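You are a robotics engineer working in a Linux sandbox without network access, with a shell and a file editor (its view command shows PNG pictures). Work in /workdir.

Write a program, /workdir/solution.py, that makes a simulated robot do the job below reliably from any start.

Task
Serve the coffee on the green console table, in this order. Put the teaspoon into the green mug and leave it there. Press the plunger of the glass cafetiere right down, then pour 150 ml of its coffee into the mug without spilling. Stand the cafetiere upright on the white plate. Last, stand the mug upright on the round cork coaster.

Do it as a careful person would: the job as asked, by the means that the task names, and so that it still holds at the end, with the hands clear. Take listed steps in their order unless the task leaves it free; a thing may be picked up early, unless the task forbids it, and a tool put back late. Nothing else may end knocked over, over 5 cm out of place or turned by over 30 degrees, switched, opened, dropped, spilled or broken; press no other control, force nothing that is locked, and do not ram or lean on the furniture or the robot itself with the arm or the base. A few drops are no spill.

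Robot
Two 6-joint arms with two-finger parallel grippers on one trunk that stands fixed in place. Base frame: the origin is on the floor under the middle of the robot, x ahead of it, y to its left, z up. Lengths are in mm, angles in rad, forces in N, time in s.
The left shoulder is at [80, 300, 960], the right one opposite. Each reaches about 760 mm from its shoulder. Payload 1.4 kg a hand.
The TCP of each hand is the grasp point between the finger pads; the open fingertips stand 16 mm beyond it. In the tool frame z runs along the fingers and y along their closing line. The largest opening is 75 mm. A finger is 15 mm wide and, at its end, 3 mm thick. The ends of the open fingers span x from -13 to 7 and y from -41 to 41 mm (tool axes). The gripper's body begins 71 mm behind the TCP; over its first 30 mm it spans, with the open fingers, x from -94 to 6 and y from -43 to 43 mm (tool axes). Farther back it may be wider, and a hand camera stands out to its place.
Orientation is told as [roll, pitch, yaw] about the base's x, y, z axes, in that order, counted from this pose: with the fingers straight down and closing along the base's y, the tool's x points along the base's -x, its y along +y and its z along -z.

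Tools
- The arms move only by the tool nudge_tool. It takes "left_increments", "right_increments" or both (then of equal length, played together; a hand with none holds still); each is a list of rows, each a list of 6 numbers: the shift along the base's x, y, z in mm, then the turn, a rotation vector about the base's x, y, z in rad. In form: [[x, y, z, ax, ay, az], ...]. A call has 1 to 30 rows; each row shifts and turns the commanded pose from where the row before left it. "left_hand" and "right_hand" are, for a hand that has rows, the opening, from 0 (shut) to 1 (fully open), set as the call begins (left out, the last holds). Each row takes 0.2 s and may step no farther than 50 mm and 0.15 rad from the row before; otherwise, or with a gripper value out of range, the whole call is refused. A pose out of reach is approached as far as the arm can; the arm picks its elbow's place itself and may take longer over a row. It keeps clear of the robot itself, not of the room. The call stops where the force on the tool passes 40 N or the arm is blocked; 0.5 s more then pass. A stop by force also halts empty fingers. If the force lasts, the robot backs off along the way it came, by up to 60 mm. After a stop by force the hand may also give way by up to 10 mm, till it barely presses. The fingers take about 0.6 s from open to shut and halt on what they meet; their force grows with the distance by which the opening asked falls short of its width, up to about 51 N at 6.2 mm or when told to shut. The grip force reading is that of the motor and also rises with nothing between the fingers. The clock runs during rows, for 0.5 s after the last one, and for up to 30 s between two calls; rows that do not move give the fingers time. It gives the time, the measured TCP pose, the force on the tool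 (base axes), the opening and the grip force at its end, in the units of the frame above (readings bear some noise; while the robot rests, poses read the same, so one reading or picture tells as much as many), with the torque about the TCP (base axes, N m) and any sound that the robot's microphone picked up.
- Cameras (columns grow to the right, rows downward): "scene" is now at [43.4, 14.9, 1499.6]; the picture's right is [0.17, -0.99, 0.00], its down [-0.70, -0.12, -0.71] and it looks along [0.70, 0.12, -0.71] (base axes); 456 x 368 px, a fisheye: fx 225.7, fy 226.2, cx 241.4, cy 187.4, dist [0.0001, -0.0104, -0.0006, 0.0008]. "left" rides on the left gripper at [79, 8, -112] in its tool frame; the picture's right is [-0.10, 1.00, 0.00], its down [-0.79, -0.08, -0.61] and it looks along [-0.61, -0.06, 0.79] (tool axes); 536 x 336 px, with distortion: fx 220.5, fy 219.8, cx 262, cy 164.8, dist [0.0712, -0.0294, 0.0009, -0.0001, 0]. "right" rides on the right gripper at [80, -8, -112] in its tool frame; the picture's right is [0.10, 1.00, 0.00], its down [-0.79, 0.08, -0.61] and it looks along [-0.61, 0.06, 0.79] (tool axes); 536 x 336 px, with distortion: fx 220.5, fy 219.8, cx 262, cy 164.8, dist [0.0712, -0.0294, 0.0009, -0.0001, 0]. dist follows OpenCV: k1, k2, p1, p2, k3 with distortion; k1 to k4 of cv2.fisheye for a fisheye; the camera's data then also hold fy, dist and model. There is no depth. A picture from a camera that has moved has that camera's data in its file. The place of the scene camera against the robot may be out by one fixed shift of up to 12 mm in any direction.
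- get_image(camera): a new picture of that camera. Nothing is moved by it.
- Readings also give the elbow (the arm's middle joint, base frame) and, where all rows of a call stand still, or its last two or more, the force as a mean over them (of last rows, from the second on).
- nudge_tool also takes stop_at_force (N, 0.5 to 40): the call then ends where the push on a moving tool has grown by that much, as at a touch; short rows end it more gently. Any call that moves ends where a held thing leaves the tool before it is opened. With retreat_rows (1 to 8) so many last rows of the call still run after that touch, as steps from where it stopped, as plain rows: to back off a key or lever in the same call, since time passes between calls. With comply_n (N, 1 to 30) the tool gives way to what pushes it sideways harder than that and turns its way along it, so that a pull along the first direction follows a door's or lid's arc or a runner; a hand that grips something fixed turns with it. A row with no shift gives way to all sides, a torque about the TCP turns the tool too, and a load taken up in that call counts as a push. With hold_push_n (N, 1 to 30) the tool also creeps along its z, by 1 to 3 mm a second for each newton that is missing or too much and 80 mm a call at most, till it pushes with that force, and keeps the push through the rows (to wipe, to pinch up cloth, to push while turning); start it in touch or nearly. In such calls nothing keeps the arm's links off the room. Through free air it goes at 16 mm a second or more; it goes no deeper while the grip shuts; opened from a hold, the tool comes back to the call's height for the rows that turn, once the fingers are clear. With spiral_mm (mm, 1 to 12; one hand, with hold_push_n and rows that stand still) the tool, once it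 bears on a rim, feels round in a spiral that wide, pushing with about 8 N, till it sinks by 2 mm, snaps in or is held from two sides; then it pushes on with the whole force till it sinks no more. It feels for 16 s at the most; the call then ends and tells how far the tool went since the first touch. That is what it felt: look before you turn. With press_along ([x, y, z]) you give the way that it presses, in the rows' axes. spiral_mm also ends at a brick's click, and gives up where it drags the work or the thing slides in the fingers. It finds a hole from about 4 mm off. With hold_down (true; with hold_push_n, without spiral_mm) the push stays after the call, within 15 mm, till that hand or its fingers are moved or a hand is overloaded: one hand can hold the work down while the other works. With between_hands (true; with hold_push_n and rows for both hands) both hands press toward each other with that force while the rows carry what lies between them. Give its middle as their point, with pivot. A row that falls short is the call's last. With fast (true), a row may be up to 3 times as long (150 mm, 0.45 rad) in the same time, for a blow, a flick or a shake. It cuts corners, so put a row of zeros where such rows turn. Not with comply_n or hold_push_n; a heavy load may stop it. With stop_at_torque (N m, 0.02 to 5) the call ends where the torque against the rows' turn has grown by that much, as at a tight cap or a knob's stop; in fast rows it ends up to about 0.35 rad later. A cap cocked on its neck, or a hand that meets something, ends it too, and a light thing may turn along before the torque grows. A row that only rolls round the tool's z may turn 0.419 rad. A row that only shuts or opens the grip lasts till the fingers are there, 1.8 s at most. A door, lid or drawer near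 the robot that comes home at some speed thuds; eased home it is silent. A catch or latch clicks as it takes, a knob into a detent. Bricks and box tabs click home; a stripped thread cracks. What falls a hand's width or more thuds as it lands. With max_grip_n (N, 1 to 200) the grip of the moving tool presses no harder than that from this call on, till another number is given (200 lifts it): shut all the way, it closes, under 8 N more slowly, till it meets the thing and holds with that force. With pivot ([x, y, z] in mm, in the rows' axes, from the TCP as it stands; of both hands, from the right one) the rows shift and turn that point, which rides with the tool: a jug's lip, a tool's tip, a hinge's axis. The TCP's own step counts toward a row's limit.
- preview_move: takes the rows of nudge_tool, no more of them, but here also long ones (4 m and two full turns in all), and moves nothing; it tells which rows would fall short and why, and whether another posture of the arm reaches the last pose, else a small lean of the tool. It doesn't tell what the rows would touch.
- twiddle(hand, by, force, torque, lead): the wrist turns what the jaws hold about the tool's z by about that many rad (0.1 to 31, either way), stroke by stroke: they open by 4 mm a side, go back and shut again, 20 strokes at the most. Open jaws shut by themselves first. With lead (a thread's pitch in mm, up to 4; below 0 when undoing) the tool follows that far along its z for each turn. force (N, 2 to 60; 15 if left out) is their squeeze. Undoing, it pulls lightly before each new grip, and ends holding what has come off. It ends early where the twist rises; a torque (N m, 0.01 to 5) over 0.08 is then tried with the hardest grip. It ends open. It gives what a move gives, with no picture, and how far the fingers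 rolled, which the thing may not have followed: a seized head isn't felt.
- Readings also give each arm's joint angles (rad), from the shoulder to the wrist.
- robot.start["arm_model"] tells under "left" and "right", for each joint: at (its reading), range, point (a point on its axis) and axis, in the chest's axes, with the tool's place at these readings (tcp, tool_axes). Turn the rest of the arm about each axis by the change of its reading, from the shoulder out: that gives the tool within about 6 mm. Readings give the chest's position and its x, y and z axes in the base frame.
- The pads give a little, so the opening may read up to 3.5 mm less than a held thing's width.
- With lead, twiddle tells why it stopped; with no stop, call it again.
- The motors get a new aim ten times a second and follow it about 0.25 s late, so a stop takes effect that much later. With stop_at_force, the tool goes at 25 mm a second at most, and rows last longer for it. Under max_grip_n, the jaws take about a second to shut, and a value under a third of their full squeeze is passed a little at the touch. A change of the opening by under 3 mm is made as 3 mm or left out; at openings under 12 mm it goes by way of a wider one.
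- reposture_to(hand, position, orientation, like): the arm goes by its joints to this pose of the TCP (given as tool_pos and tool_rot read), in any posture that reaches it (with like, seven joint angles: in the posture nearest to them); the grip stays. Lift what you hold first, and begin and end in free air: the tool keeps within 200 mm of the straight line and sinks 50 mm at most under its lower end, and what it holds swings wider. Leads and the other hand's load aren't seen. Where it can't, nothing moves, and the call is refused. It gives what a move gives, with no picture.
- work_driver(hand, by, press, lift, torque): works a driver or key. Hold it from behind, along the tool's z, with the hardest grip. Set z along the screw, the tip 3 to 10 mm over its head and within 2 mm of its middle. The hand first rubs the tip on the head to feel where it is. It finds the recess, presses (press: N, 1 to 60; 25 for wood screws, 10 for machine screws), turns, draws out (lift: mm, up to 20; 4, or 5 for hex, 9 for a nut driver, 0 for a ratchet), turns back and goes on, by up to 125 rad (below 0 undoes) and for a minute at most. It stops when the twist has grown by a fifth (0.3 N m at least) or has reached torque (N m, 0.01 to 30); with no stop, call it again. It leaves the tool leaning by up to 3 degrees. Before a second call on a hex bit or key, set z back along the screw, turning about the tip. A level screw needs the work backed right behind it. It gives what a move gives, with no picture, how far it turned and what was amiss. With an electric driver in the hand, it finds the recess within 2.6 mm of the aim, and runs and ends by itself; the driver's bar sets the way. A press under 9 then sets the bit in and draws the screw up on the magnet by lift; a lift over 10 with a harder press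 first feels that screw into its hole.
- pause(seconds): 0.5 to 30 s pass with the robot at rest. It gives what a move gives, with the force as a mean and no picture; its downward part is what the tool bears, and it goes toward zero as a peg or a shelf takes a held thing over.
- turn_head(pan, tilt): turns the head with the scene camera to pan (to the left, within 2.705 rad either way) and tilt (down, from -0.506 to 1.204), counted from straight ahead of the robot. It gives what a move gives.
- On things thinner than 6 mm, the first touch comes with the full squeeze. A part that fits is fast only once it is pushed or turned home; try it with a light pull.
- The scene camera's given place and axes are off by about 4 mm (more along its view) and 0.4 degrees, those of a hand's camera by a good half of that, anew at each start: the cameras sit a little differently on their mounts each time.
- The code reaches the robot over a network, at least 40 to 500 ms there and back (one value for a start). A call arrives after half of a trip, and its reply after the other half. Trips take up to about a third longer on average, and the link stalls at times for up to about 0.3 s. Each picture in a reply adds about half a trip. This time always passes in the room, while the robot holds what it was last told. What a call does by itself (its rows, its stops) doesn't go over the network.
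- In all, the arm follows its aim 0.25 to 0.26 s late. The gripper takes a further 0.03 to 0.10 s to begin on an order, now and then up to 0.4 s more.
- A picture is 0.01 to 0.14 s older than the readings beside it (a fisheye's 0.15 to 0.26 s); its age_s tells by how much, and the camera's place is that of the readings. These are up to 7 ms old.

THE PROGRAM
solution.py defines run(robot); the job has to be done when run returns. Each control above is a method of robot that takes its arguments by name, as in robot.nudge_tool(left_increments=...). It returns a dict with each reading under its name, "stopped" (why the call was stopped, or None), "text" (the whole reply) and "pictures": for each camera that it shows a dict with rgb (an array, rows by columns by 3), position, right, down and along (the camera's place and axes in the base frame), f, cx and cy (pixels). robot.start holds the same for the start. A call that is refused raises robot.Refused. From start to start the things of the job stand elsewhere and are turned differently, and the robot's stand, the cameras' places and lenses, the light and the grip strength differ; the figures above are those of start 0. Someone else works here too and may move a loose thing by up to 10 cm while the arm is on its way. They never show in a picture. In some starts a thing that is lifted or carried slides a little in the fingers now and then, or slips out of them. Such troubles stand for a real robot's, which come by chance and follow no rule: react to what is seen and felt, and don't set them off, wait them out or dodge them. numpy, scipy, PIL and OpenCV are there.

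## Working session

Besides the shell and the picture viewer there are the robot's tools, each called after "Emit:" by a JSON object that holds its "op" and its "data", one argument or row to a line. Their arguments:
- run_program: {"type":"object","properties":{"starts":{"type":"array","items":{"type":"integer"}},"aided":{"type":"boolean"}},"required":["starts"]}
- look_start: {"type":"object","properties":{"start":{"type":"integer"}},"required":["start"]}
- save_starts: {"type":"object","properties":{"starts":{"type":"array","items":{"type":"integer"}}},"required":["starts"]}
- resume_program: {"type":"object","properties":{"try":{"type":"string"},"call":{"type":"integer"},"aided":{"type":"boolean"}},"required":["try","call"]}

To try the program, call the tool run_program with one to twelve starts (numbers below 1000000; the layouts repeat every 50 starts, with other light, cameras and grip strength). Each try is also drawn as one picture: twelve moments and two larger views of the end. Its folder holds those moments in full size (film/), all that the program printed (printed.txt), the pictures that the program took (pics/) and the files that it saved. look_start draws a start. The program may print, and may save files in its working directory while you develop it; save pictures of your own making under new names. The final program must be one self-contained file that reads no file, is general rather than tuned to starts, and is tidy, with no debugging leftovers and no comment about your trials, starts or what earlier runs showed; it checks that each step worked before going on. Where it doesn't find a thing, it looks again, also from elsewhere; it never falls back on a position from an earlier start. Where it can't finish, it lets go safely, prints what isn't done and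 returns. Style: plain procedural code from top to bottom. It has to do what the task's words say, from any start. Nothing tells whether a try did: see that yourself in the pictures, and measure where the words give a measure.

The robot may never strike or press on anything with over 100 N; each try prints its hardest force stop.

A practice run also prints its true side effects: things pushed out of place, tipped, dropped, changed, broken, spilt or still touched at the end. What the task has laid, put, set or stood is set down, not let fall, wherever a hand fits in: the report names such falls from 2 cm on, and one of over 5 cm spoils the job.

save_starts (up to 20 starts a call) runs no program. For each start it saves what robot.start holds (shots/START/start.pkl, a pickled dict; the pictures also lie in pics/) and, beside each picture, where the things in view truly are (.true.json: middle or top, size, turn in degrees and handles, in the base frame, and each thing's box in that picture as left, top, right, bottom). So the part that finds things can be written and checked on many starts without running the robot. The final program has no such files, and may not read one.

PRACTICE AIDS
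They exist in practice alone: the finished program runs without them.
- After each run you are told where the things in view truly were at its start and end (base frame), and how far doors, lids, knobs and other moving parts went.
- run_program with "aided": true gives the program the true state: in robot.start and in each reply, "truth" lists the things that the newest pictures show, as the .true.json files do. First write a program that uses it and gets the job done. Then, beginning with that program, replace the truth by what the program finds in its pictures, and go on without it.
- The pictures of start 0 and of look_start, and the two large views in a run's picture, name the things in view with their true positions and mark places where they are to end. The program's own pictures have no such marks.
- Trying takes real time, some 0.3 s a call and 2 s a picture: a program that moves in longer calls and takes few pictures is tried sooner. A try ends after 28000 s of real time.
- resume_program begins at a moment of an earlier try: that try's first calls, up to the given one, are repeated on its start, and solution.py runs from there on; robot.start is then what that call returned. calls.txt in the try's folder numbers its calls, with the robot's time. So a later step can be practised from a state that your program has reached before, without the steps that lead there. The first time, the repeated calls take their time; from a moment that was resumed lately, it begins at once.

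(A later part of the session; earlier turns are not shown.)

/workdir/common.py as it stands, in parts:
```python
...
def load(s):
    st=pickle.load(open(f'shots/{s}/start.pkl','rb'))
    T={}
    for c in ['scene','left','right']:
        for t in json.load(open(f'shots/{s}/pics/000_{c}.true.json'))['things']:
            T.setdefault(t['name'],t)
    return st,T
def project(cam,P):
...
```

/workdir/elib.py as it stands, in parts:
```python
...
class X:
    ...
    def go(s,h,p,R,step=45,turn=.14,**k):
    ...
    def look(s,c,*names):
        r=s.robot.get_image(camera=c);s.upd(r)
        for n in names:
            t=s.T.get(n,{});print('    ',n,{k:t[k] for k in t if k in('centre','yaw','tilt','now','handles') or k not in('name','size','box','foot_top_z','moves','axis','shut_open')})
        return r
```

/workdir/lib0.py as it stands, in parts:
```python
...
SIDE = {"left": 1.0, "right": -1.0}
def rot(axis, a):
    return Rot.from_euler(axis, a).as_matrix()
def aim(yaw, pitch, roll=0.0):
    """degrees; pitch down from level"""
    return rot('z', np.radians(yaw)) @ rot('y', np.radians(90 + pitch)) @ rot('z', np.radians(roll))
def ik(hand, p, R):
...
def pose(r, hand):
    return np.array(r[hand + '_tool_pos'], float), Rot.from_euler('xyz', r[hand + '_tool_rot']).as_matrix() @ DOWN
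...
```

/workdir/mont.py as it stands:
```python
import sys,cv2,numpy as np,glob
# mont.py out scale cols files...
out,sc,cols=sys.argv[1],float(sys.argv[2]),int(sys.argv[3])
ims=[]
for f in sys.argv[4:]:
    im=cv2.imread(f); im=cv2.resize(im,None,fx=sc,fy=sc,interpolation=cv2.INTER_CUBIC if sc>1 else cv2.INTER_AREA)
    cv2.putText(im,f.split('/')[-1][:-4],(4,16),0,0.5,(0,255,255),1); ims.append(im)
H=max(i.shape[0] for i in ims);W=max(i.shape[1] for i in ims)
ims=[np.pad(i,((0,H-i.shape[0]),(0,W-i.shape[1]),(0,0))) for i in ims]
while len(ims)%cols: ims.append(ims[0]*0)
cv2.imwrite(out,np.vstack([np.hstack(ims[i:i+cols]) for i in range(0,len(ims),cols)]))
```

View /workdir/v/a.png

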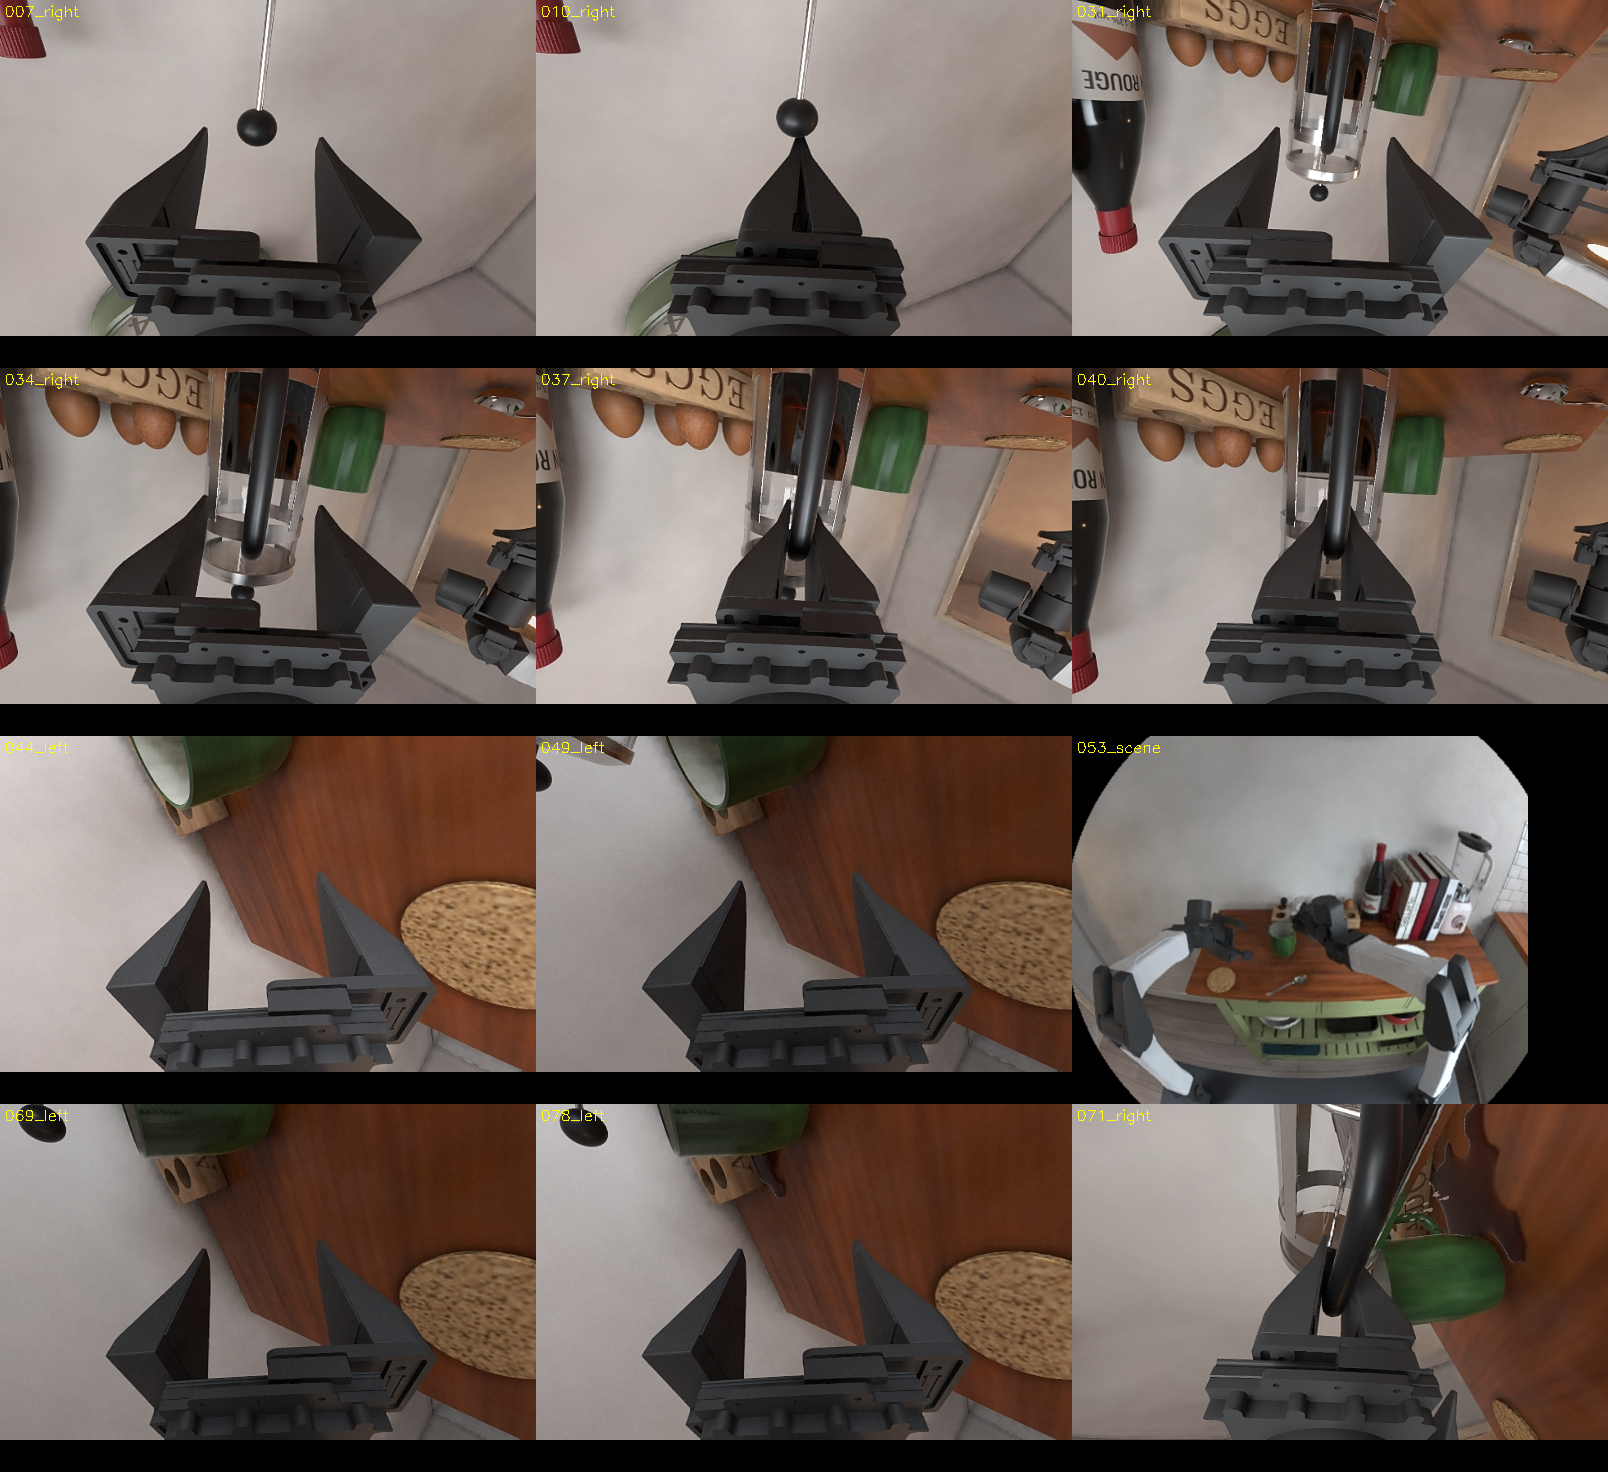

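```bash
cd /workdir
cat >> lib0.py <<'E'
def fk(hand,q):
    a1,q2,q3,q4,a5,a6=q
    phi=q2+q3+q4
    r=20+264*np.sin(q2)+252.3*np.sin(q2+q3-0.2401)+74*np.sin(phi)
    h=264*np.cos(q2)+252.3*np.cos(q2+q3-0.2401)+74*np.cos(phi)
    R=rot('z',a1)@rot('y',phi)@rot('x',a5)@rot('z',a6)
    return np.array([60+r*np.cos(a1),300*SIDE[hand]+r*np.sin(a1),960+h])+R@np.array([44.0,0,166.3]),R
def joints(r,hand):
    j=r[hand+'_joint angles'];s=-SIDE[hand]
    return np.array([s*j[0],j[1],j[3],j[4],s*(j[5]-np.pi/2),s*j[6]])
E
cat > e1.py <<'E'
import pickle
def run(robot):
    x=X(robot);go=x.go;cmd=x.cmd
    go('right',cmd['right'][0]*[1,1,0]+[-30,0,1040],cmd['right'][1])
    go('left',cmd['left'][0]*[1,1,0]+[-30,0,1040],cmd['left'][1])
    park=lambda h:go(h,[230,520*SIDE[h],1080],aim(45*SIDE[h],55))
    park('right');park('left')
    robot.turn_head(pan=0,tilt=.8);robot.pause(seconds=.5)
    log=[]
    def shot(h):
        r=x.look(h);log.append((h,r['pictures'][h],x.r,x.cmd.get(h)))
    shot('scene')
    rng=np.random.default_rng(1)
    for h in SIDE:
        n=0;s=SIDE[h]
        while n<22:
            p=np.array([rng.uniform(300,470),s*rng.uniform(20,380),rng.uniform(1060,1170)])
            R=aim(-s*rng.uniform(-30,70),rng.uniform(25,85),rng.uniform(-100,100))
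            q,d=ik(h,p,R)
            if d>490 or abs(q[3])>1.45 or abs(q[4])>1.1 or abs(q[5])>1.9 or (p[0]>410 and abs(p[1])<200):continue
            c=p+R@[79,0,-112];a=R@[-.35,0,.94];t=np.array([560,s*50,930])-c
            if a@t/np.linalg.norm(t)<.88: continue
            q0=ik(h,*cmd[h])[0];k=int(np.ceil(max(np.abs(q-q0).sum()/.14,np.linalg.norm(p-cmd[h][0])/35)))
            if k>30: continue
            P=[fk(h,q0+(q-q0)*i/k) for i in range(k+1)]
            if min(a[0][2] for a in P)<1040: continue
            rows=[list(map(float,np.r_[b[0]-a[0],Rot.from_matrix(b[1]@a[1].T).as_rotvec()])) for a,b in zip(P,P[1:])]
            r=robot.nudge_tool(**{h+'_increments':rows});cmd[h]=(p,R);x.r=robot.pause(seconds=.5)
            print(h,r['stopped'],np.degrees(joints(x.r,h)-q).round(1),(fk(h,joints(x.r,h))[0]-pose(x.r,h)[0]).round(1),np.degrees(q-q0).round(0))
            shot(h);n+=1
        go(h,[330,s*330,1100],aim(0,50));park(h)
    pickle.dump((log,x.T),open('log.pkl','wb'))
E
cat lib0.py elib.py e1.py > solution.py
```

```text
(no output)
```

Emit:
{"op": "run_program", "data": {
  "starts": [0,11,22],
  "aided": true
}}

```text
start 0: the program ran to its end; ended at 268 s after 143 calls; force stops 0; side effects: none; picture: runs/008_start0/film.png
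truly, at the start (base frame, mm): teaspoon middle [416.0, 47.0, 919.0], turned 84.0 degrees; green mug middle [620.0, 174.0, 962.0], turned -12.0 degrees; cafetiere plunger middle [584.0, -28.0, 1115.0], slid to 0.2 (shut 0.0, open 118.0); cafetiere middle [586.0, -56.0, 996.0], turned -86.0 degrees; side plate middle [484.0, -310.0, 922.0], turned -84.0 degrees; coaster middle [450.0, 291.0, 915.0], turned -129.0 degrees; right console drawer middle [547.0, -457.0, 808.0], slid to 0.0 (shut 0.0, open 270.0); left console drawer middle [547.0, 176.0, 808.0], slid to 0.0 (shut 0.0, open 270.0); middle console drawer middle [547.0, -140.0, 808.0], slid to 0.0 (shut 0.0, open 270.0); blender dial middle [641.0, -568.0, 986.0], turned to 0.0 degrees (shut 0.0, open 90.0); colander middle [590.0, 195.0, 604.0], turned -145.0 degrees; mixing bowl middle [590.0, 195.0, 578.0], turned -180.0 degrees
truly, at the end (base frame, mm): teaspoon middle [416.0, 47.0, 919.0], turned 84.0 degrees; green mug middle [620.0, 174.0, 962.0], turned -12.0 degrees; cafetiere plunger middle [584.0, -28.0, 1115.0], slid to 0.2 (shut 0.0, open 118.0); cafetiere middle [586.0, -56.0, 996.0], turned -86.0 degrees; side plate middle [484.0, -310.0, 922.0], turned -84.0 degrees; coaster middle [450.0, 291.0, 915.0], turned -129.0 degrees; coaster middle [528.0, -457.0, 790.0], turned -180.0 degrees; right console drawer middle [547.0, -457.0, 808.0], slid to 0.0 (shut 0.0, open 270.0); blender dial middle [641.0, -568.0, 986.0], turned to 0.0 degrees (shut 0.0, open 90.0)
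truly, parts that move: cafetiere plunger slides from 0 (shut) to 118 (open) mm: 0.2 at the start, 0.2 to 0.2 on the way, 0.2 at the end; right console drawer slides from 0 (shut) to 270 (open) mm: 0 at the start, 0 to 0 on the way, 0 at the end; left console drawer slides from 0 (shut) to 270 (open) mm: 0 at the start, 0 to 0 on the way, 0 at the end; middle console drawer slides from 0 (shut) to 270 (open) mm: 0 at the start, 0 to 0 on the way, 0 at the end; blender dial turns from 0 (shut) to 90 (open) degrees: 0 at the start, 0 to 0 on the way, 0 at the end
 -0.4  0.4] None F [-1.4, -1.8, -2.1] [-0.01, -0.02, 0.12] gap 75.0 0.0 d376 
l t 140.2 p [ 230.9  516.2 1069.5] err [  0.9  -3.8 -10.5] [-0.6  0.4 -0.1] None F [-0.2, -2.4, -1.6] [-0.09, 0.03, 0.0] gap 75.0 0.2 d376 
right None [-0.4 -0.6  1.  -1.4 -0.8 -0.1] [0.1 0.3 0.4] [ 94.   1.   2.   1.  13. -54.]
right None [ 0.3 -0.4  1.6 -1.5  0.3  0.5] [0.4 0.  0.5] [-68.   1.  -2.  14. -51. -34.]
right None [-0.2  0.2  0.9 -0.6 -0.7 -0.1] [-0.3  0.2 -0.4] [ 68. -13.  14. -28.  41.   9.]
right None [ 0.4 -1.2  2.7 -2.2 -0.1 -0.2] [0.2 0.4 0.7] [-12.  23. -37.  29.  10.  98.]
right None [ 0.1 -0.3  0.9 -1.4  0.   0.4] [0.1 0.1 0.3] [ -18.   -1.    7.    2.  -14. -105.]
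right None [-0.   0.1  0.9 -0.3 -0.   0.2] [-0.1 -0.1 -0.4] [-23. -22.  23. -15. -23.  -2.]
right None [-0.2 -1.1  2.7 -1.7 -0.7 -0.6] [-0.1  0.2  0.1] [ 57.  38. -41.   3.  42.  53.]
right None [ 0.2 -0.3  1.  -0.3 -0.5  0.3] [-0.1 -0.1 -0.4] [ -4. -49.  48. -27.  13.  -3.]
right None [ 0.5 -0.7  2.2 -1.   0.2 -0.4] [0.2 0.3 0.4] [ -3.  24. -15.  -1.   1.  67.]
right None [ 0.3 -0.7  2.1 -1.6  0.4  0.5] [ 0.1 -0.6 -0.2] [ -40.    3.  -11.   13.  -32. -106.]
right None [ 0.1 -0.3  2.  -1.4 -0.  -0. ] [ 0.2 -0.2  0.1] [ 39.  -1.  -6.  12.  29. 149.]
right None [ 0.4 -1.   1.8 -1.9  0.7  0.8] [ 0.2  0.  -0.2] [-19.   3.   4.   8. -25. -44.]
right None [ 0.3 -0.1  0.9 -0.4  0.5  0. ] [-0.   0.4 -0.1] [ 16. -11.  15. -29.  -2.  40.]
right None [ 0.7 -1.1  2.4 -1.9  1.1  1. ] [-0.1  0.5  0.5] [-17.   8. -19.  28. -15. -15.]
right None [ 0.  -0.2  0.7 -0.8 -0.3  0. ] [ 0.3 -0.   0.1] [41.  7.  5. -2. 62. 54.]
right None [ 0.2 -1.   2.3 -1.4  0.2  0. ] [ 0.2 -0.3 -0.2] [  -0.   27.  -22.   -0.   -1. -118.]
right None [ 0.6 -0.4  1.6 -1.1  0.7  0.1] [0.1 0.3 0.2] [-48. -40.  33. -18. -63.  19.]
right None [ 0.4 -0.8  2.3 -1.3  0.4  0.6] [-0.   0.1 -0.2] [ -5.  16. -14.  -3. -13. -84.]
right None [ 0.4 -0.   1.  -1.6 -0.2  0.1] [0.1 0.1 0.1] [-12. -10.  10.  16.  22.  29.]
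right None [ 0.  -0.3  1.4 -1.  -0.1 -0. ] [ 0.2 -0.1 -0.2] [ 16. -17.  15. -14.  -0.   7.]
right None [ 0.2 -0.9  2.2 -1.8 -0.3  0.3] [0.  0.1 0.2] [  9.  30. -29.  31.  11.  -3.]
right None [-0.  -1.4  2.8 -1.6 -0.4  0.2] [ 0.3 -0.5  0.5] [  2.  12. -18.  -0.   4.   0.]
r t 266.1 p [ 329.6 -328.8 1096. ] err [-0.4  1.2 -4. ] [-0.3  0.2  0. ] None F [4.4, 0.7, 5.1] [-0.03, 0.08, -0.07] gap 75.0 0.1 d376 
r t 267.9 p [ 228.  -515.2 1073.7] err [-2.   4.8 -6.3] [0.3 0.1 0.5] None F [-1.6, 2.3, -4.1] [0.04, 0.04, -0.01] gap 75.0 0.0 d376

start 11: the program ran to its end; ended at 312 s after 143 calls; force stops 0; side effects: none; picture: runs/008_start11/film.png
truly, at the start (base frame, mm): teaspoon middle [434.0, 69.0, 919.0], turned -62.0 degrees; green mug middle [609.0, 84.0, 962.0], turned -16.0 degrees; cafetiere plunger middle [601.0, -83.0, 1115.0], slid to 0.2 (shut 0.0, open 118.0); cafetiere middle [583.0, -104.0, 996.0], turned -131.0 degrees; side plate middle [492.0, -344.0, 922.0], turned 12.0 degrees; coaster middle [450.0, 291.0, 915.0], turned -9.0 degrees; middle console drawer middle [547.0, -190.0, 808.0], slid to 0.0 (shut 0.0, open 270.0); left console drawer middle [547.0, 126.0, 808.0], slid to 0.0 (shut 0.0, open 270.0); right console drawer middle [547.0, -507.0, 808.0], slid to 0.0 (shut 0.0, open 270.0); cafetiere lid middle [601.0, -83.0, 1094.0], turned -131.0 degrees; colander middle [590.0, 145.0, 604.0], turned -145.0 degrees; mixing bowl middle [590.0, 145.0, 578.0], turned -180.0 degrees
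truly, at the end (base frame, mm): teaspoon middle [434.0, 69.0, 919.0], turned -62.0 degrees; green mug middle [609.0, 84.0, 962.0], turned -16.0 degrees; cafetiere plunger middle [601.0, -83.0, 1115.0], slid to 0.2 (shut 0.0, open 118.0); cafetiere middle [583.0, -104.0, 996.0], turned -131.0 degrees; side plate middle [492.0, -344.0, 922.0], turned 12.0 degrees; coaster middle [450.0, 291.0, 915.0], turned -9.0 degrees; coaster middle [528.0, -507.0, 790.0], turned -180.0 degrees; right console drawer middle [547.0, -507.0, 808.0], slid to 0.0 (shut 0.0, open 270.0); blender dial middle [641.0, -618.0, 986.0], turned to 0.0 degrees (shut 0.0, open 90.0)
truly, parts that move: cafetiere plunger slides from 0 (shut) to 118 (open) mm: 0.2 at the start, 0.2 to 0.2 on the way, 0.2 at the end; middle console drawer slides from 0 (shut) to 270 (open) mm: 0 at the start, 0 to 0 on the way, 0 at the end; left console drawer slides from 0 (shut) to 270 (open) mm: 0 at the start, 0 to 0 on the way, 0 at the end; right console drawer slides from 0 (shut) to 270 (open) mm: 0 at the start, 0 to 0 on the way, 0 at the end; blender dial turns from 0 (shut) to 90 (open) degrees: 0 at the start, 0 to 0 on the way, 0 at the end
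ne F [-1.8, -1.3, -1.0] [0.05, -0.05, 0.13] gap 75.0 0.1 d376 
l t 163.2 p [ 230.9  517.3 1072.7] err [ 0.9 -2.7 -7.3] [-0.4  0.1 -0.2] None F [-1.2, -2.2, -3.7] [-0.01, -0.05, -0.06] gap 75.0 0.0 d376 
right None [-0.1 -0.4  1.4 -1.6 -0.2  0.2] [ 0.  -0.2 -0.1] [ 94.   1.   2.   1.  13. -54.]
right None [ 0.3 -0.4  2.  -1.9  0.5  0.5] [ 0.3 -0.1  0.3] [-68.   1.  -2.  14. -51. -34.]
right None [-0.2 -0.1  1.3 -0.8 -0.6 -0.3] [ 0.   0.2 -0.1] [ 68. -13.  14. -28.  41.   9.]
right None [ 0.2 -1.   2.8 -2.  -0.3 -0.3] [-0.3 -0.2 -0.2] [-12.  23. -37.  29.  10.  98.]
right None [ 0.1  0.   1.5 -1.5  0.1  0.3] [ 0.  -0.2  0.1] [ -18.   -1.    7.    2.  -14. -105.]
right None [-0.  -0.2  1.6 -1.1 -0.   0.2] [ 0.3 -0.2 -0. ] [-23. -22.  23. -15. -23.  -2.]
right None [-0.2 -1.2  2.9 -2.1 -0.7 -0.5] [-0.4  0.3 -0.1] [ 57.  38. -41.   3.  42.  53.]
right None [-0.1 -0.4  1.7 -1.2 -0.4  0. ] [ 0.1 -0.1  0.2] [ -4. -49.  48. -27.  13.  -3.]
right None [ 0.2 -0.5  2.1 -1.3  0.2 -0.4] [0.1 0.  0.3] [ -3.  24. -15.  -1.   1.  67.]
right None [ 0.1 -0.6  2.2 -1.9  0.   0.3] [ 0.3 -0.2  0. ] [ -40.    3.  -11.   13.  -32. -106.]
right None [ 0.1 -0.6  2.7 -2.2  0.1 -0.1] [ 0.1 -0.1  0.5] [ 39.  -1.  -6.  12.  29. 149.]
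right None [ 0.5 -0.7  1.7 -2.   0.5  0.6] [-0.1  0.1 -0.2] [-19.   3.   4.   8. -25. -44.]
right None [ 0.1  0.1  0.9 -0.4  0.5 -0.3] [ 0.3 -0.2 -0. ] [ 16. -11.  15. -29.  -2.  40.]
right None [ 0.5 -0.9  2.6 -2.   0.7  0.5] [ 0.1  0.  -0. ] [-17.   8. -19.  28. -15. -15.]
right None [ 0.  -0.4  1.4 -1.7 -0.2 -0.2] [-0.3  0.3 -0.5] [41.  7.  5. -2. 62. 54.]
right None [ 0.1 -0.7  2.1 -1.9  0.   0.1] [-0.   0.3 -0.4] [  -0.   27.  -22.   -0.   -1. -118.]
right None [ 0.6 -0.4  1.7 -1.4  0.7  0.1] [-0.  -0.1  0.4] [-48. -40.  33. -18. -63.  19.]
right None [ 0.4 -0.8  2.6 -1.5  0.2  0.6] [ 0.1  0.3 -0.7] [ -5.  16. -14.  -3. -13. -84.]
right None [ 0.5 -0.4  1.8 -2.  -0.   0.1] [0.3 0.1 0. ] [-12. -10.  10.  16.  22.  29.]
right None [ 0.  -0.3  1.6 -1.  -0.3 -0.1] [0.1 0.3 0.2] [ 16. -17.  15. -14.  -0.   7.]
right None [ 0.1 -0.6  2.2 -1.9 -0.2  0.3] [ 0.3 -0.2 -0. ] [  9.  30. -29.  31.  11.  -3.]
right None [-0.1 -1.1  2.8 -1.5 -0.5  0.2] [ 0.1 -0.3  0.5] [  2.  12. -18.  -0.   4.   0.]
r t 310.1 p [ 330.8 -328.5 1094.4] err [ 0.8  1.5 -5.6] [-0.4  0.   0. ] None F [2.5, 0.8, 3.3] [-0.04, 0.11, -0.02] gap 75.0 0.1 d376 
r t 312.2 p [ 229.  -514.5 1072.1] err [-1.   5.5 -7.9] [0.7 0.2 0. ] None F [-1.3, 3.5, -3.8] [0.06, 0.03, -0.06] gap 75.0 0.0 d376

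start 22: the program ran to its end; ended at 263 s after 143 calls; force stops 0; side effects: none; picture: runs/008_start22/film.png
truly, at the start (base frame, mm): teaspoon middle [430.0, 80.0, 919.0], turned -90.0 degrees; green mug middle [638.0, 123.0, 962.0], turned 81.0 degrees; cafetiere plunger middle [536.0, -88.0, 1115.0], slid to 0.2 (shut 0.0, open 118.0); cafetiere middle [564.0, -85.0, 996.0], turned 6.0 degrees; side plate middle [502.0, -282.0, 922.0], turned -99.0 degrees; coaster middle [469.0, 385.0, 915.0], turned -95.0 degrees; left console drawer middle [547.0, 176.0, 808.0], slid to 0.0 (shut 0.0, open 270.0); middle console drawer middle [547.0, -140.0, 808.0], slid to 0.0 (shut 0.0, open 270.0); right console drawer middle [547.0, -457.0, 808.0], slid to 0.0 (shut 0.0, open 270.0); cafetiere lid middle [536.0, -88.0, 1094.0], turned 6.0 degrees; colander middle [590.0, 195.0, 604.0], turned -145.0 degrees; mixing bowl middle [590.0, 195.0, 578.0], turned -180.0 degrees; blender dial middle [641.0, -568.0, 986.0], turned to 0.0 degrees (shut 0.0, open 90.0)
truly, at the end (base frame, mm): teaspoon middle [430.0, 80.0, 919.0], turned -90.0 degrees; green mug middle [638.0, 123.0, 962.0], turned 81.0 degrees; cafetiere plunger middle [536.0, -88.0, 1115.0], slid to 0.2 (shut 0.0, open 118.0); cafetiere middle [564.0, -85.0, 996.0], turned 6.0 degrees; side plate middle [502.0, -282.0, 922.0], turned -99.0 degrees; coaster middle [469.0, 385.0, 915.0], turned -95.0 degrees; coaster middle [528.0, -457.0, 790.0], turned -180.0 degrees; right console drawer middle [547.0, -457.0, 808.0], slid to 0.0 (shut 0.0, open 270.0); blender dial middle [641.0, -568.0, 986.0], turned to 0.0 degrees (shut 0.0, open 90.0)
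truly, parts that move: cafetiere plunger slides from 0 (shut) to 118 (open) mm: 0.2 at the start, 0.2 to 0.2 on the way, 0.2 at the end; left console drawer slides from 0 (shut) to 270 (open) mm: 0 at the start, 0 to 0 on the way, 0 at the end; middle console drawer slides from 0 (shut) to 270 (open) mm: 0 at the start, 0 to 0 on the way, 0 at the end; right console drawer slides from 0 (shut) to 270 (open) mm: 0 at the start, 0 to 0 on the way, 0 at the end; blender dial turns from 0 (shut) to 90 (open) degrees: 0 at the start, 0 to 0 on the way, 0 at the end
one F [-0.1, -2.2, -0.6] [0.0, -0.03, 0.11] gap 75.1 0.0 d376 
l t 138.1 p [ 231.3  516.5 1074.2] err [ 1.3 -3.5 -5.8] [-0.3  0.3 -0.7] None F [-0.8, -2.1, -4.0] [-0.01, -0.02, -0.04] gap 75.1 0.0 d376 
right None [-0.4 -0.7  2.  -2.1 -0.7 -0.1] [ 0.1 -0.   0.2] [ 94.   1.   2.   1.  13. -54.]
right None [ 0.4 -0.6  2.8 -2.6  0.3  0.5] [-0.1 -0.  -0.3] [-68.   1.  -2.  14. -51. -34.]
right None [-0.2  0.   1.7 -1.2 -0.5 -0.3] [-0.   0.1 -0.1] [ 68. -13.  14. -28.  41.   9.]
right None [ 0.2 -1.4  3.9 -3.1 -0.3 -0.7] [ 0.   0.1 -0.1] [-12.  23. -37.  29.  10.  98.]
right None [ 0.2 -0.1  2.  -2.2 -0.1  0.3] [-0.   0.1  0. ] [ -18.   -1.    7.    2.  -14. -105.]
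right None [ 0.3  0.3  1.6 -1.3  0.2  0.2] [0.6 0.5 0.1] [-23. -22.  23. -15. -23.  -2.]
right None [-0.4 -1.   3.1 -2.4 -0.9 -0.6] [ 0. -0. -0.] [ 57.  38. -41.   3.  42.  53.]
right None [-0.1 -0.4  2.1 -1.5 -0.3 -0.1] [ 0.2 -0.1 -0.5] [ -4. -49.  48. -27.  13.  -3.]
right None [ 0.  -0.9  3.1 -2.  -0.2 -0.8] [0.  0.3 0.4] [ -3.  24. -15.  -1.   1.  67.]
right None [ 0.3 -0.8  3.  -2.4  0.   0.6] [ 0.1 -0.  -0.1] [ -40.    3.  -11.   13.  -32. -106.]
right None [ 0.1 -1.1  3.9 -3.  -0.  -0.6] [-0.4  0.4  0.2] [ 39.  -1.  -6.  12.  29. 149.]
right None [ 0.4 -1.1  2.8 -2.8  0.3  0.6] [-0.2  0.1  0. ] [-19.   3.   4.   8. -25. -44.]
right None [-0.1 -0.   1.9 -1.3  0.1 -0.3] [0.2 0.2 0. ] [ 16. -11.  15. -29.  -2.  40.]
right None [ 0.5 -1.1  3.4 -2.6  0.8  0.5] [-0.1 -0.2 -0.4] [-17.   8. -19.  28. -15. -15.]
right None [-0.2 -0.8  2.4 -2.6 -0.5 -0.8] [-0.1 -0.  -0.2] [41.  7.  5. -2. 62. 54.]
right None [ 0.2 -0.9  3.2 -2.2  0.1  0.1] [ 0.3 -0.1 -0.5] [  -0.   27.  -22.   -0.   -1. -118.]
right None [ 0.4 -0.4  2.5 -2.   0.4 -0.1] [-0.1 -0.2 -0.4] [-48. -40.  33. -18. -63.  19.]
right None [ 0.4 -0.7  2.9 -1.6  0.3  0.5] [-0.2  0.5 -0.1] [ -5.  16. -14.  -3. -13. -84.]
right None [ 0.3 -0.4  2.4 -2.8 -0.4 -0.1] [ 0.4 -0.   0.1] [-12. -10.  10.  16.  22.  29.]
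right None [ 0.  -0.2  2.  -1.7 -0.4 -0.1] [ 0.1  0.1 -0.2] [ 16. -17.  15. -14.  -0.   7.]
right None [ 0.1 -0.9  3.2 -2.6 -0.2  0.1] [-0.1 -0.1 -0. ] [  9.  30. -29.  31.  11.  -3.]
right None [-0.2 -1.5  4.3 -2.4 -0.6  0.1] [ 0.  -0.  -0.8] [  2.  12. -18.  -0.   4.   0.]
r t 261.5 p [ 331.5 -328.4 1091.6] err [ 1.5  1.6 -8.4] [-0.7  0.2  0.2] None F [2.2, 1.3, 1.9] [-0.04, -0.01, 0.01] gap 75.1 0.0 d376 
r t 263.2 p [ 228.4 -514.6 1069.3] err [ -1.6   5.4 -10.7] [0.6 0.6 0. ] None F [-0.4, 3.6, -4.5] [-0.01, 0.06, 0.04] gap 75.1 0.1 d376
```

```bash
cd /workdir
head -4 runs/008_start22/printed.txt | cut -c1-150; python3 -c "
import pickle
from lib0 import *
log,T=pickle.load(open('runs/008_start22/log.pkl','rb'))
for h,p,r,c in log[1:45:2]:
    m=pose(r,h);print(h,(m[0]-c[0]).round(1),np.degrees(Rot.from_matrix(m[1]@c[1].T).as_rotvec()).round(1),np.degrees(joints(r,h)-ik(h,*c)[0]).round(1),int(ik(h,*c)[1]),r['time'])
"; python3 mont.py v/a.png 0.7 5 $(ls runs/008_start22/pics/*.png | grep -v 000_ | awk 'NR%3==1')
```

```text
BAD [ 0.006 -0.023  1.611  1.565 -0.003 -0.004] 399.8102076989248
r t 1.4 p [ 274.9 -298.6 1028.7] err [  1.6  -0.3 -11.3] [0.1 0.6 0.1] None F [-1.9, -0.1, -2.6] [-0.02, -0.07, -0.03] gap 75.1 0.1 d399 
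BAD [ 0.005 -0.024  1.608  1.55   0.007  0.007] 400.194636067262
l t 2.8 p [ 277.4  300.5 1031.7] err [ 0.2  0.3 -8.3] [0.  0.6 0.1] None F [-1.8, -0.4, -4.0] [0.0, -0.07, 0.02] gap 75.1 0.0 d400 
left [ 0.4  0.9 -4.1] [-0.8  0.   0. ] [ 0.5 -1.1  2.7 -1.9  0.8 -0. ] 485 16.9
left [-0.4  0.9 -4.6] [ 0.4  0.4 -0.3] [ 0.1 -0.2  1.1 -0.6  0.2  0.4] 400 28.0
left [ 0.6 -0.2 -5.1] [ 0.6 -0.2  0.3] [-0.3 -0.7  1.8 -1.7 -0.6 -0.4] 444 42.1
left [ 1.7 -0.2 -5.3] [ 0.5  0.3 -0.1] [-0.4  0.4  0.9 -0.9 -0.6  0.2] 347 54.8
left [ 0.8  0.1 -4.4] [-0.1 -0.6 -0.3] [ 0.  -0.6  1.8 -1.9 -0.2  0.7] 369 64.2
left [ 1.   0.4 -3.4] [-0.1 -0.2 -0. ] [ 0.2 -0.6  1.7 -1.3  0.1  0.3] 459 78.1
left [ 2.1 -0.8 -7.9] [-0.4  0.7  0.4] [ 0.   0.2  1.7 -1.7  0.2 -0.6] 384 86.7
left [ 2.  -0.6 -5.7] [-0.5  0.5  0.1] [ 0.4  0.2  1.1 -1.   0.6 -0.2] 405 98.1
left [ 3.   1.5 -4.9] [ 0.2 -0.3 -0. ] [ 0.4 -0.3  1.6 -1.6 -0.1  0.6] 430 106.2
left [ 0.2 -0.1 -9.8] [0.1 1.2 0.2] [ 0.3  0.2  1.6 -0.9  0.4 -0.3] 376 117.9
left [ 1.8 -0.3 -4.1] [ 0.2 -0.3 -0.5] [ 0.1 -0.6  2.1 -2.   0.   0.8] 468 130.7
right [ 1.2  1.  -5.4] [ 1.  -0.3 -0. ] [-0.4 -0.7  2.  -2.1 -0.7 -0.1] 369 143.9
right [ 0.6  0.8 -8.5] [-0.1  0.4  0.3] [-0.2  0.   1.7 -1.2 -0.5 -0.3] 328 156.2
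right [ 3.8  1.8 -7.3] [ 0.2 -0.2 -0.2] [ 0.2 -0.1  2.  -2.2 -0.1  0.3] 418 168.8
right [ 0.8 -0.1 -7.7] [0.3 0.2 0.6] [-0.4 -1.   3.1 -2.4 -0.9 -0.6] 461 181.0
right [ -1.7  -1.6 -11.8] [-0.8  0.3  0.6] [ 0.  -0.9  3.1 -2.  -0.2 -0.8] 376 191.1
right [  1.7   1.2 -11.3] [-0.3 -0.2  0.5] [ 0.1 -1.1  3.9 -3.  -0.  -0.6] 423 205.7
right [ 1.4 -0.2 -9.5] [-0.5  0.3  0. ] [-0.1 -0.   1.9 -1.3  0.1 -0.3] 367 214.8
right [ 1.2  1.6 -6.1] [ 0.6 -0.2  0.5] [-0.2 -0.8  2.4 -2.6 -0.5 -0.8] 410 225.2
right [ 1.3  1.4 -9.4] [-0.3 -0.1  0.3] [ 0.4 -0.4  2.5 -2.   0.4 -0.1] 381 238.7
right [ 4.5  2.1 -6.7] [ 0.2 -0.9  0.6] [ 0.3 -0.4  2.4 -2.8 -0.4 -0.1] 394 248.1
right [ 0.9  1.4 -8.8] [ 0.3 -0.4  0. ] [ 0.1 -0.9  3.2 -2.6 -0.2  0.1] 431 256.3
```

View /workdir/v/a.png

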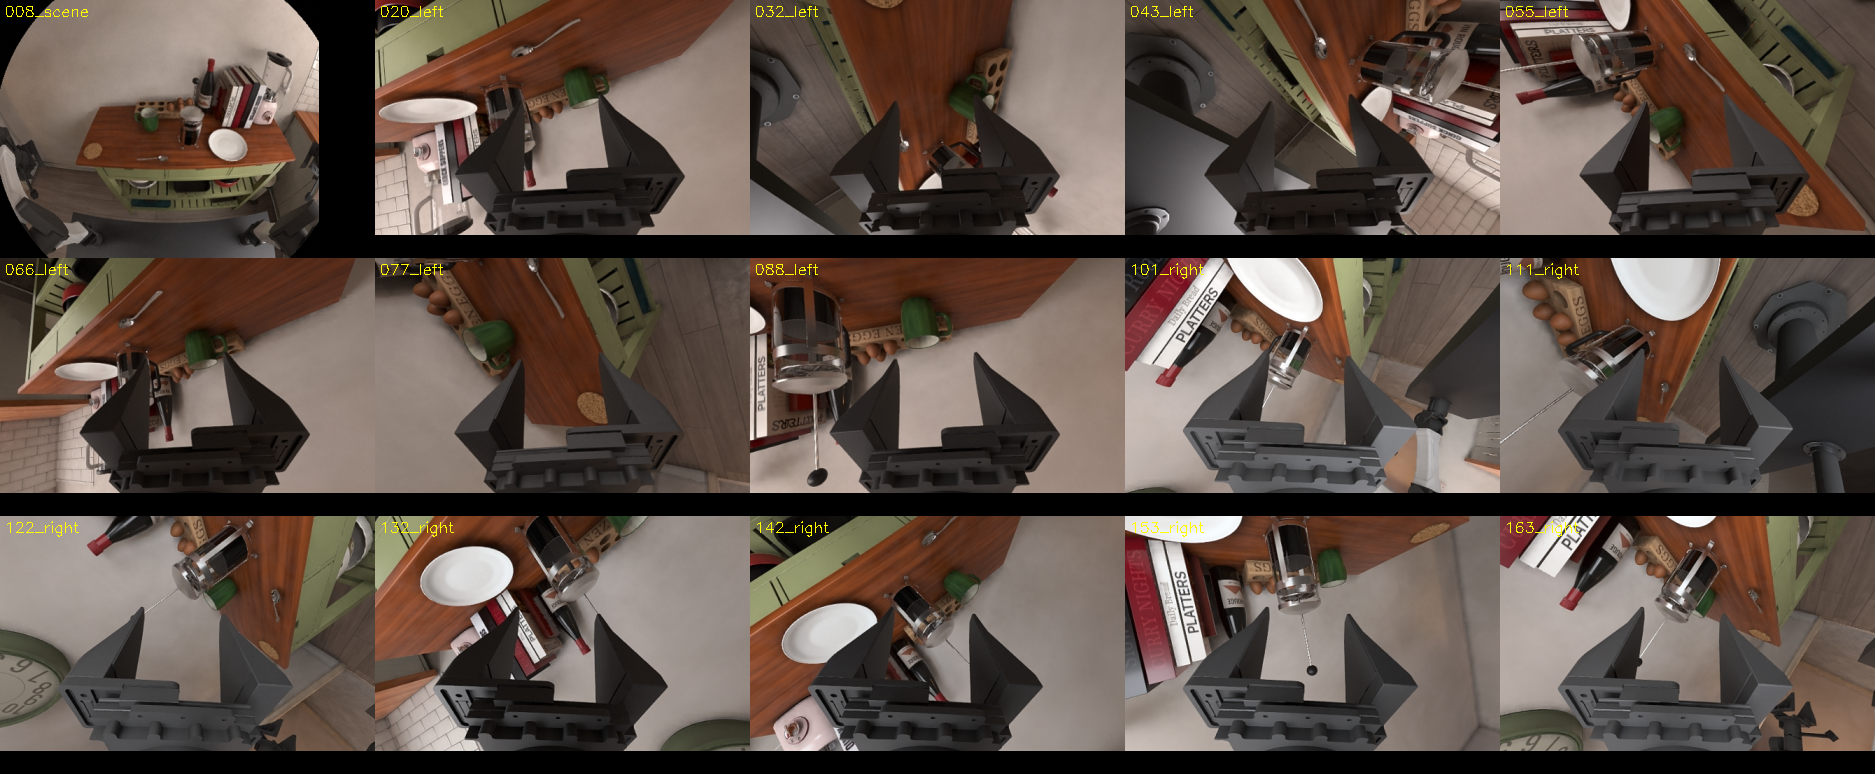

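```bash
cd /workdir; cat > cs.py <<'E'
from common import *
from lib0 import *
def hv(a): return np.array([np.cos(np.radians(a)),np.sin(np.radians(a)),0])
S={}
for s in range(50):
    st,T=load(s);cam=st['pictures']['scene'];im=cam['rgb'].astype('f4')
    def at(n,P):
        uv=project(cam,P).astype('f4');v=cv2.remap(im,uv[:,:1],uv[:,1:],cv2.INTER_LINEAR)[:,0];S.setdefault(n,[]).append(np.median(v,0))
    m=T['green mug'];M=np.array(m['centre'])-20.5*hv(m['yaw'])
    d=np.degrees(np.arctan2(-M[1],-M[0]))
    at('mug',[M+40*hv(d+a)+[0,0,z] for a in(-40,0,40) for z in(-20,0,20)])
    at('mugin',[M-36*hv(d+a)+[0,0,z] for a in(-30,0,30) for z in(15,30)])
    if 'coaster' in T and T['coaster']['centre'][0]>540: at('cork',[np.array(T['coaster']['centre'])+20*hv(a) for a in range(0,360,40)])
    at('plate',[np.array(T['side plate']['centre'])+[20,60,0]+15*hv(a) for a in range(0,360,40)])
    K=np.array(T['cafetiere plunger']['handles'][0]);at('knob',[K,K+[0,0,-3],K+[0,0,3]])
    at('lid',[K*[1,1,0]+[0,0,1100]+25*hv(a) for a in range(0,360,40)])
    at('wall',[[900,200,z] for z in(1100,1150,1200)])
    at('coffee',[K*[1,1,0]+[0,0,z]+38*hv(180+a) for a in range(-40,41,10) for z in (935,950)])
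    at('table',[[x,y,912] for x in range(480,700,30) for y in range(-200,300,30)])
tb=np.array(S['table'])
for n,v in S.items():
    v=np.array(v);R,G,B=v.T
    f=lambda x:np.percentile(x,[0,10,50,90,100]).round(2)
    print('%-6s'%n,'V',f(v.max(1)).round(0),'rg',f((R-G)/(R+G+10)),'gb',f((G-B)/(G+B+10)),'V/tab',f(v.max(1)/tb[:,0]) if len(v)==50 else '')
E
python3 cs.py
```

```text
mug    V [37. 49. 58. 74. 92.] rg [-0.24 -0.18 -0.16 -0.07 -0.02] gb [0.23 0.25 0.27 0.31 0.35] V/tab [0.51 0.62 0.73 0.88 0.97]
mugin  V [ 69.  83. 101. 132. 158.] rg [0.   0.01 0.03 0.06 0.09] gb [0.02 0.04 0.06 0.08 0.09] V/tab [0.99 1.09 1.27 1.47 1.88]
plate  V [ 20. 183. 221. 249. 255.] rg [-0.03 -0.    0.01  0.04  0.09] gb [-0.02 -0.01  0.01  0.03  0.05] V/tab [0.28 2.3  2.67 3.02 3.22]
knob   V [ 15.  29.  41.  80. 156.] rg [-0.03  0.02  0.04  0.08  0.13] gb [-0.03 -0.02  0.01  0.04  0.09] V/tab [0.28 0.36 0.49 0.92 2.02]
lid    V [ 90. 122. 136. 152. 177.] rg [-0.01  0.03  0.04  0.07  0.11] gb [-0.    0.01  0.03  0.05  0.06] V/tab [1.46 1.56 1.67 1.75 1.8 ]
wall   V [109. 150. 166. 189. 213.] rg [-0.    0.02  0.04  0.06  0.1 ] gb [-0.    0.    0.02  0.04  0.05] V/tab [1.85 1.93 2.04 2.16 2.26]
coffee V [ 6. 17. 42. 68. 85.] rg [0.1  0.19 0.26 0.34 0.37] gb [0.03 0.09 0.17 0.22 0.25] V/tab [0.08 0.19 0.5  0.85 0.98]
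table  V [ 52.  72.  80.  95. 112.] rg [0.22 0.25 0.28 0.3  0.34] gb [0.18 0.19 0.22 0.26 0.29] V/tab [1. 1. 1. 1. 1.]
cork   V [ 57.  75. 121. 136. 167.] rg [0.   0.08 0.16 0.19 0.22] gb [-0.    0.04  0.19  0.22  0.24] V/tab 
```

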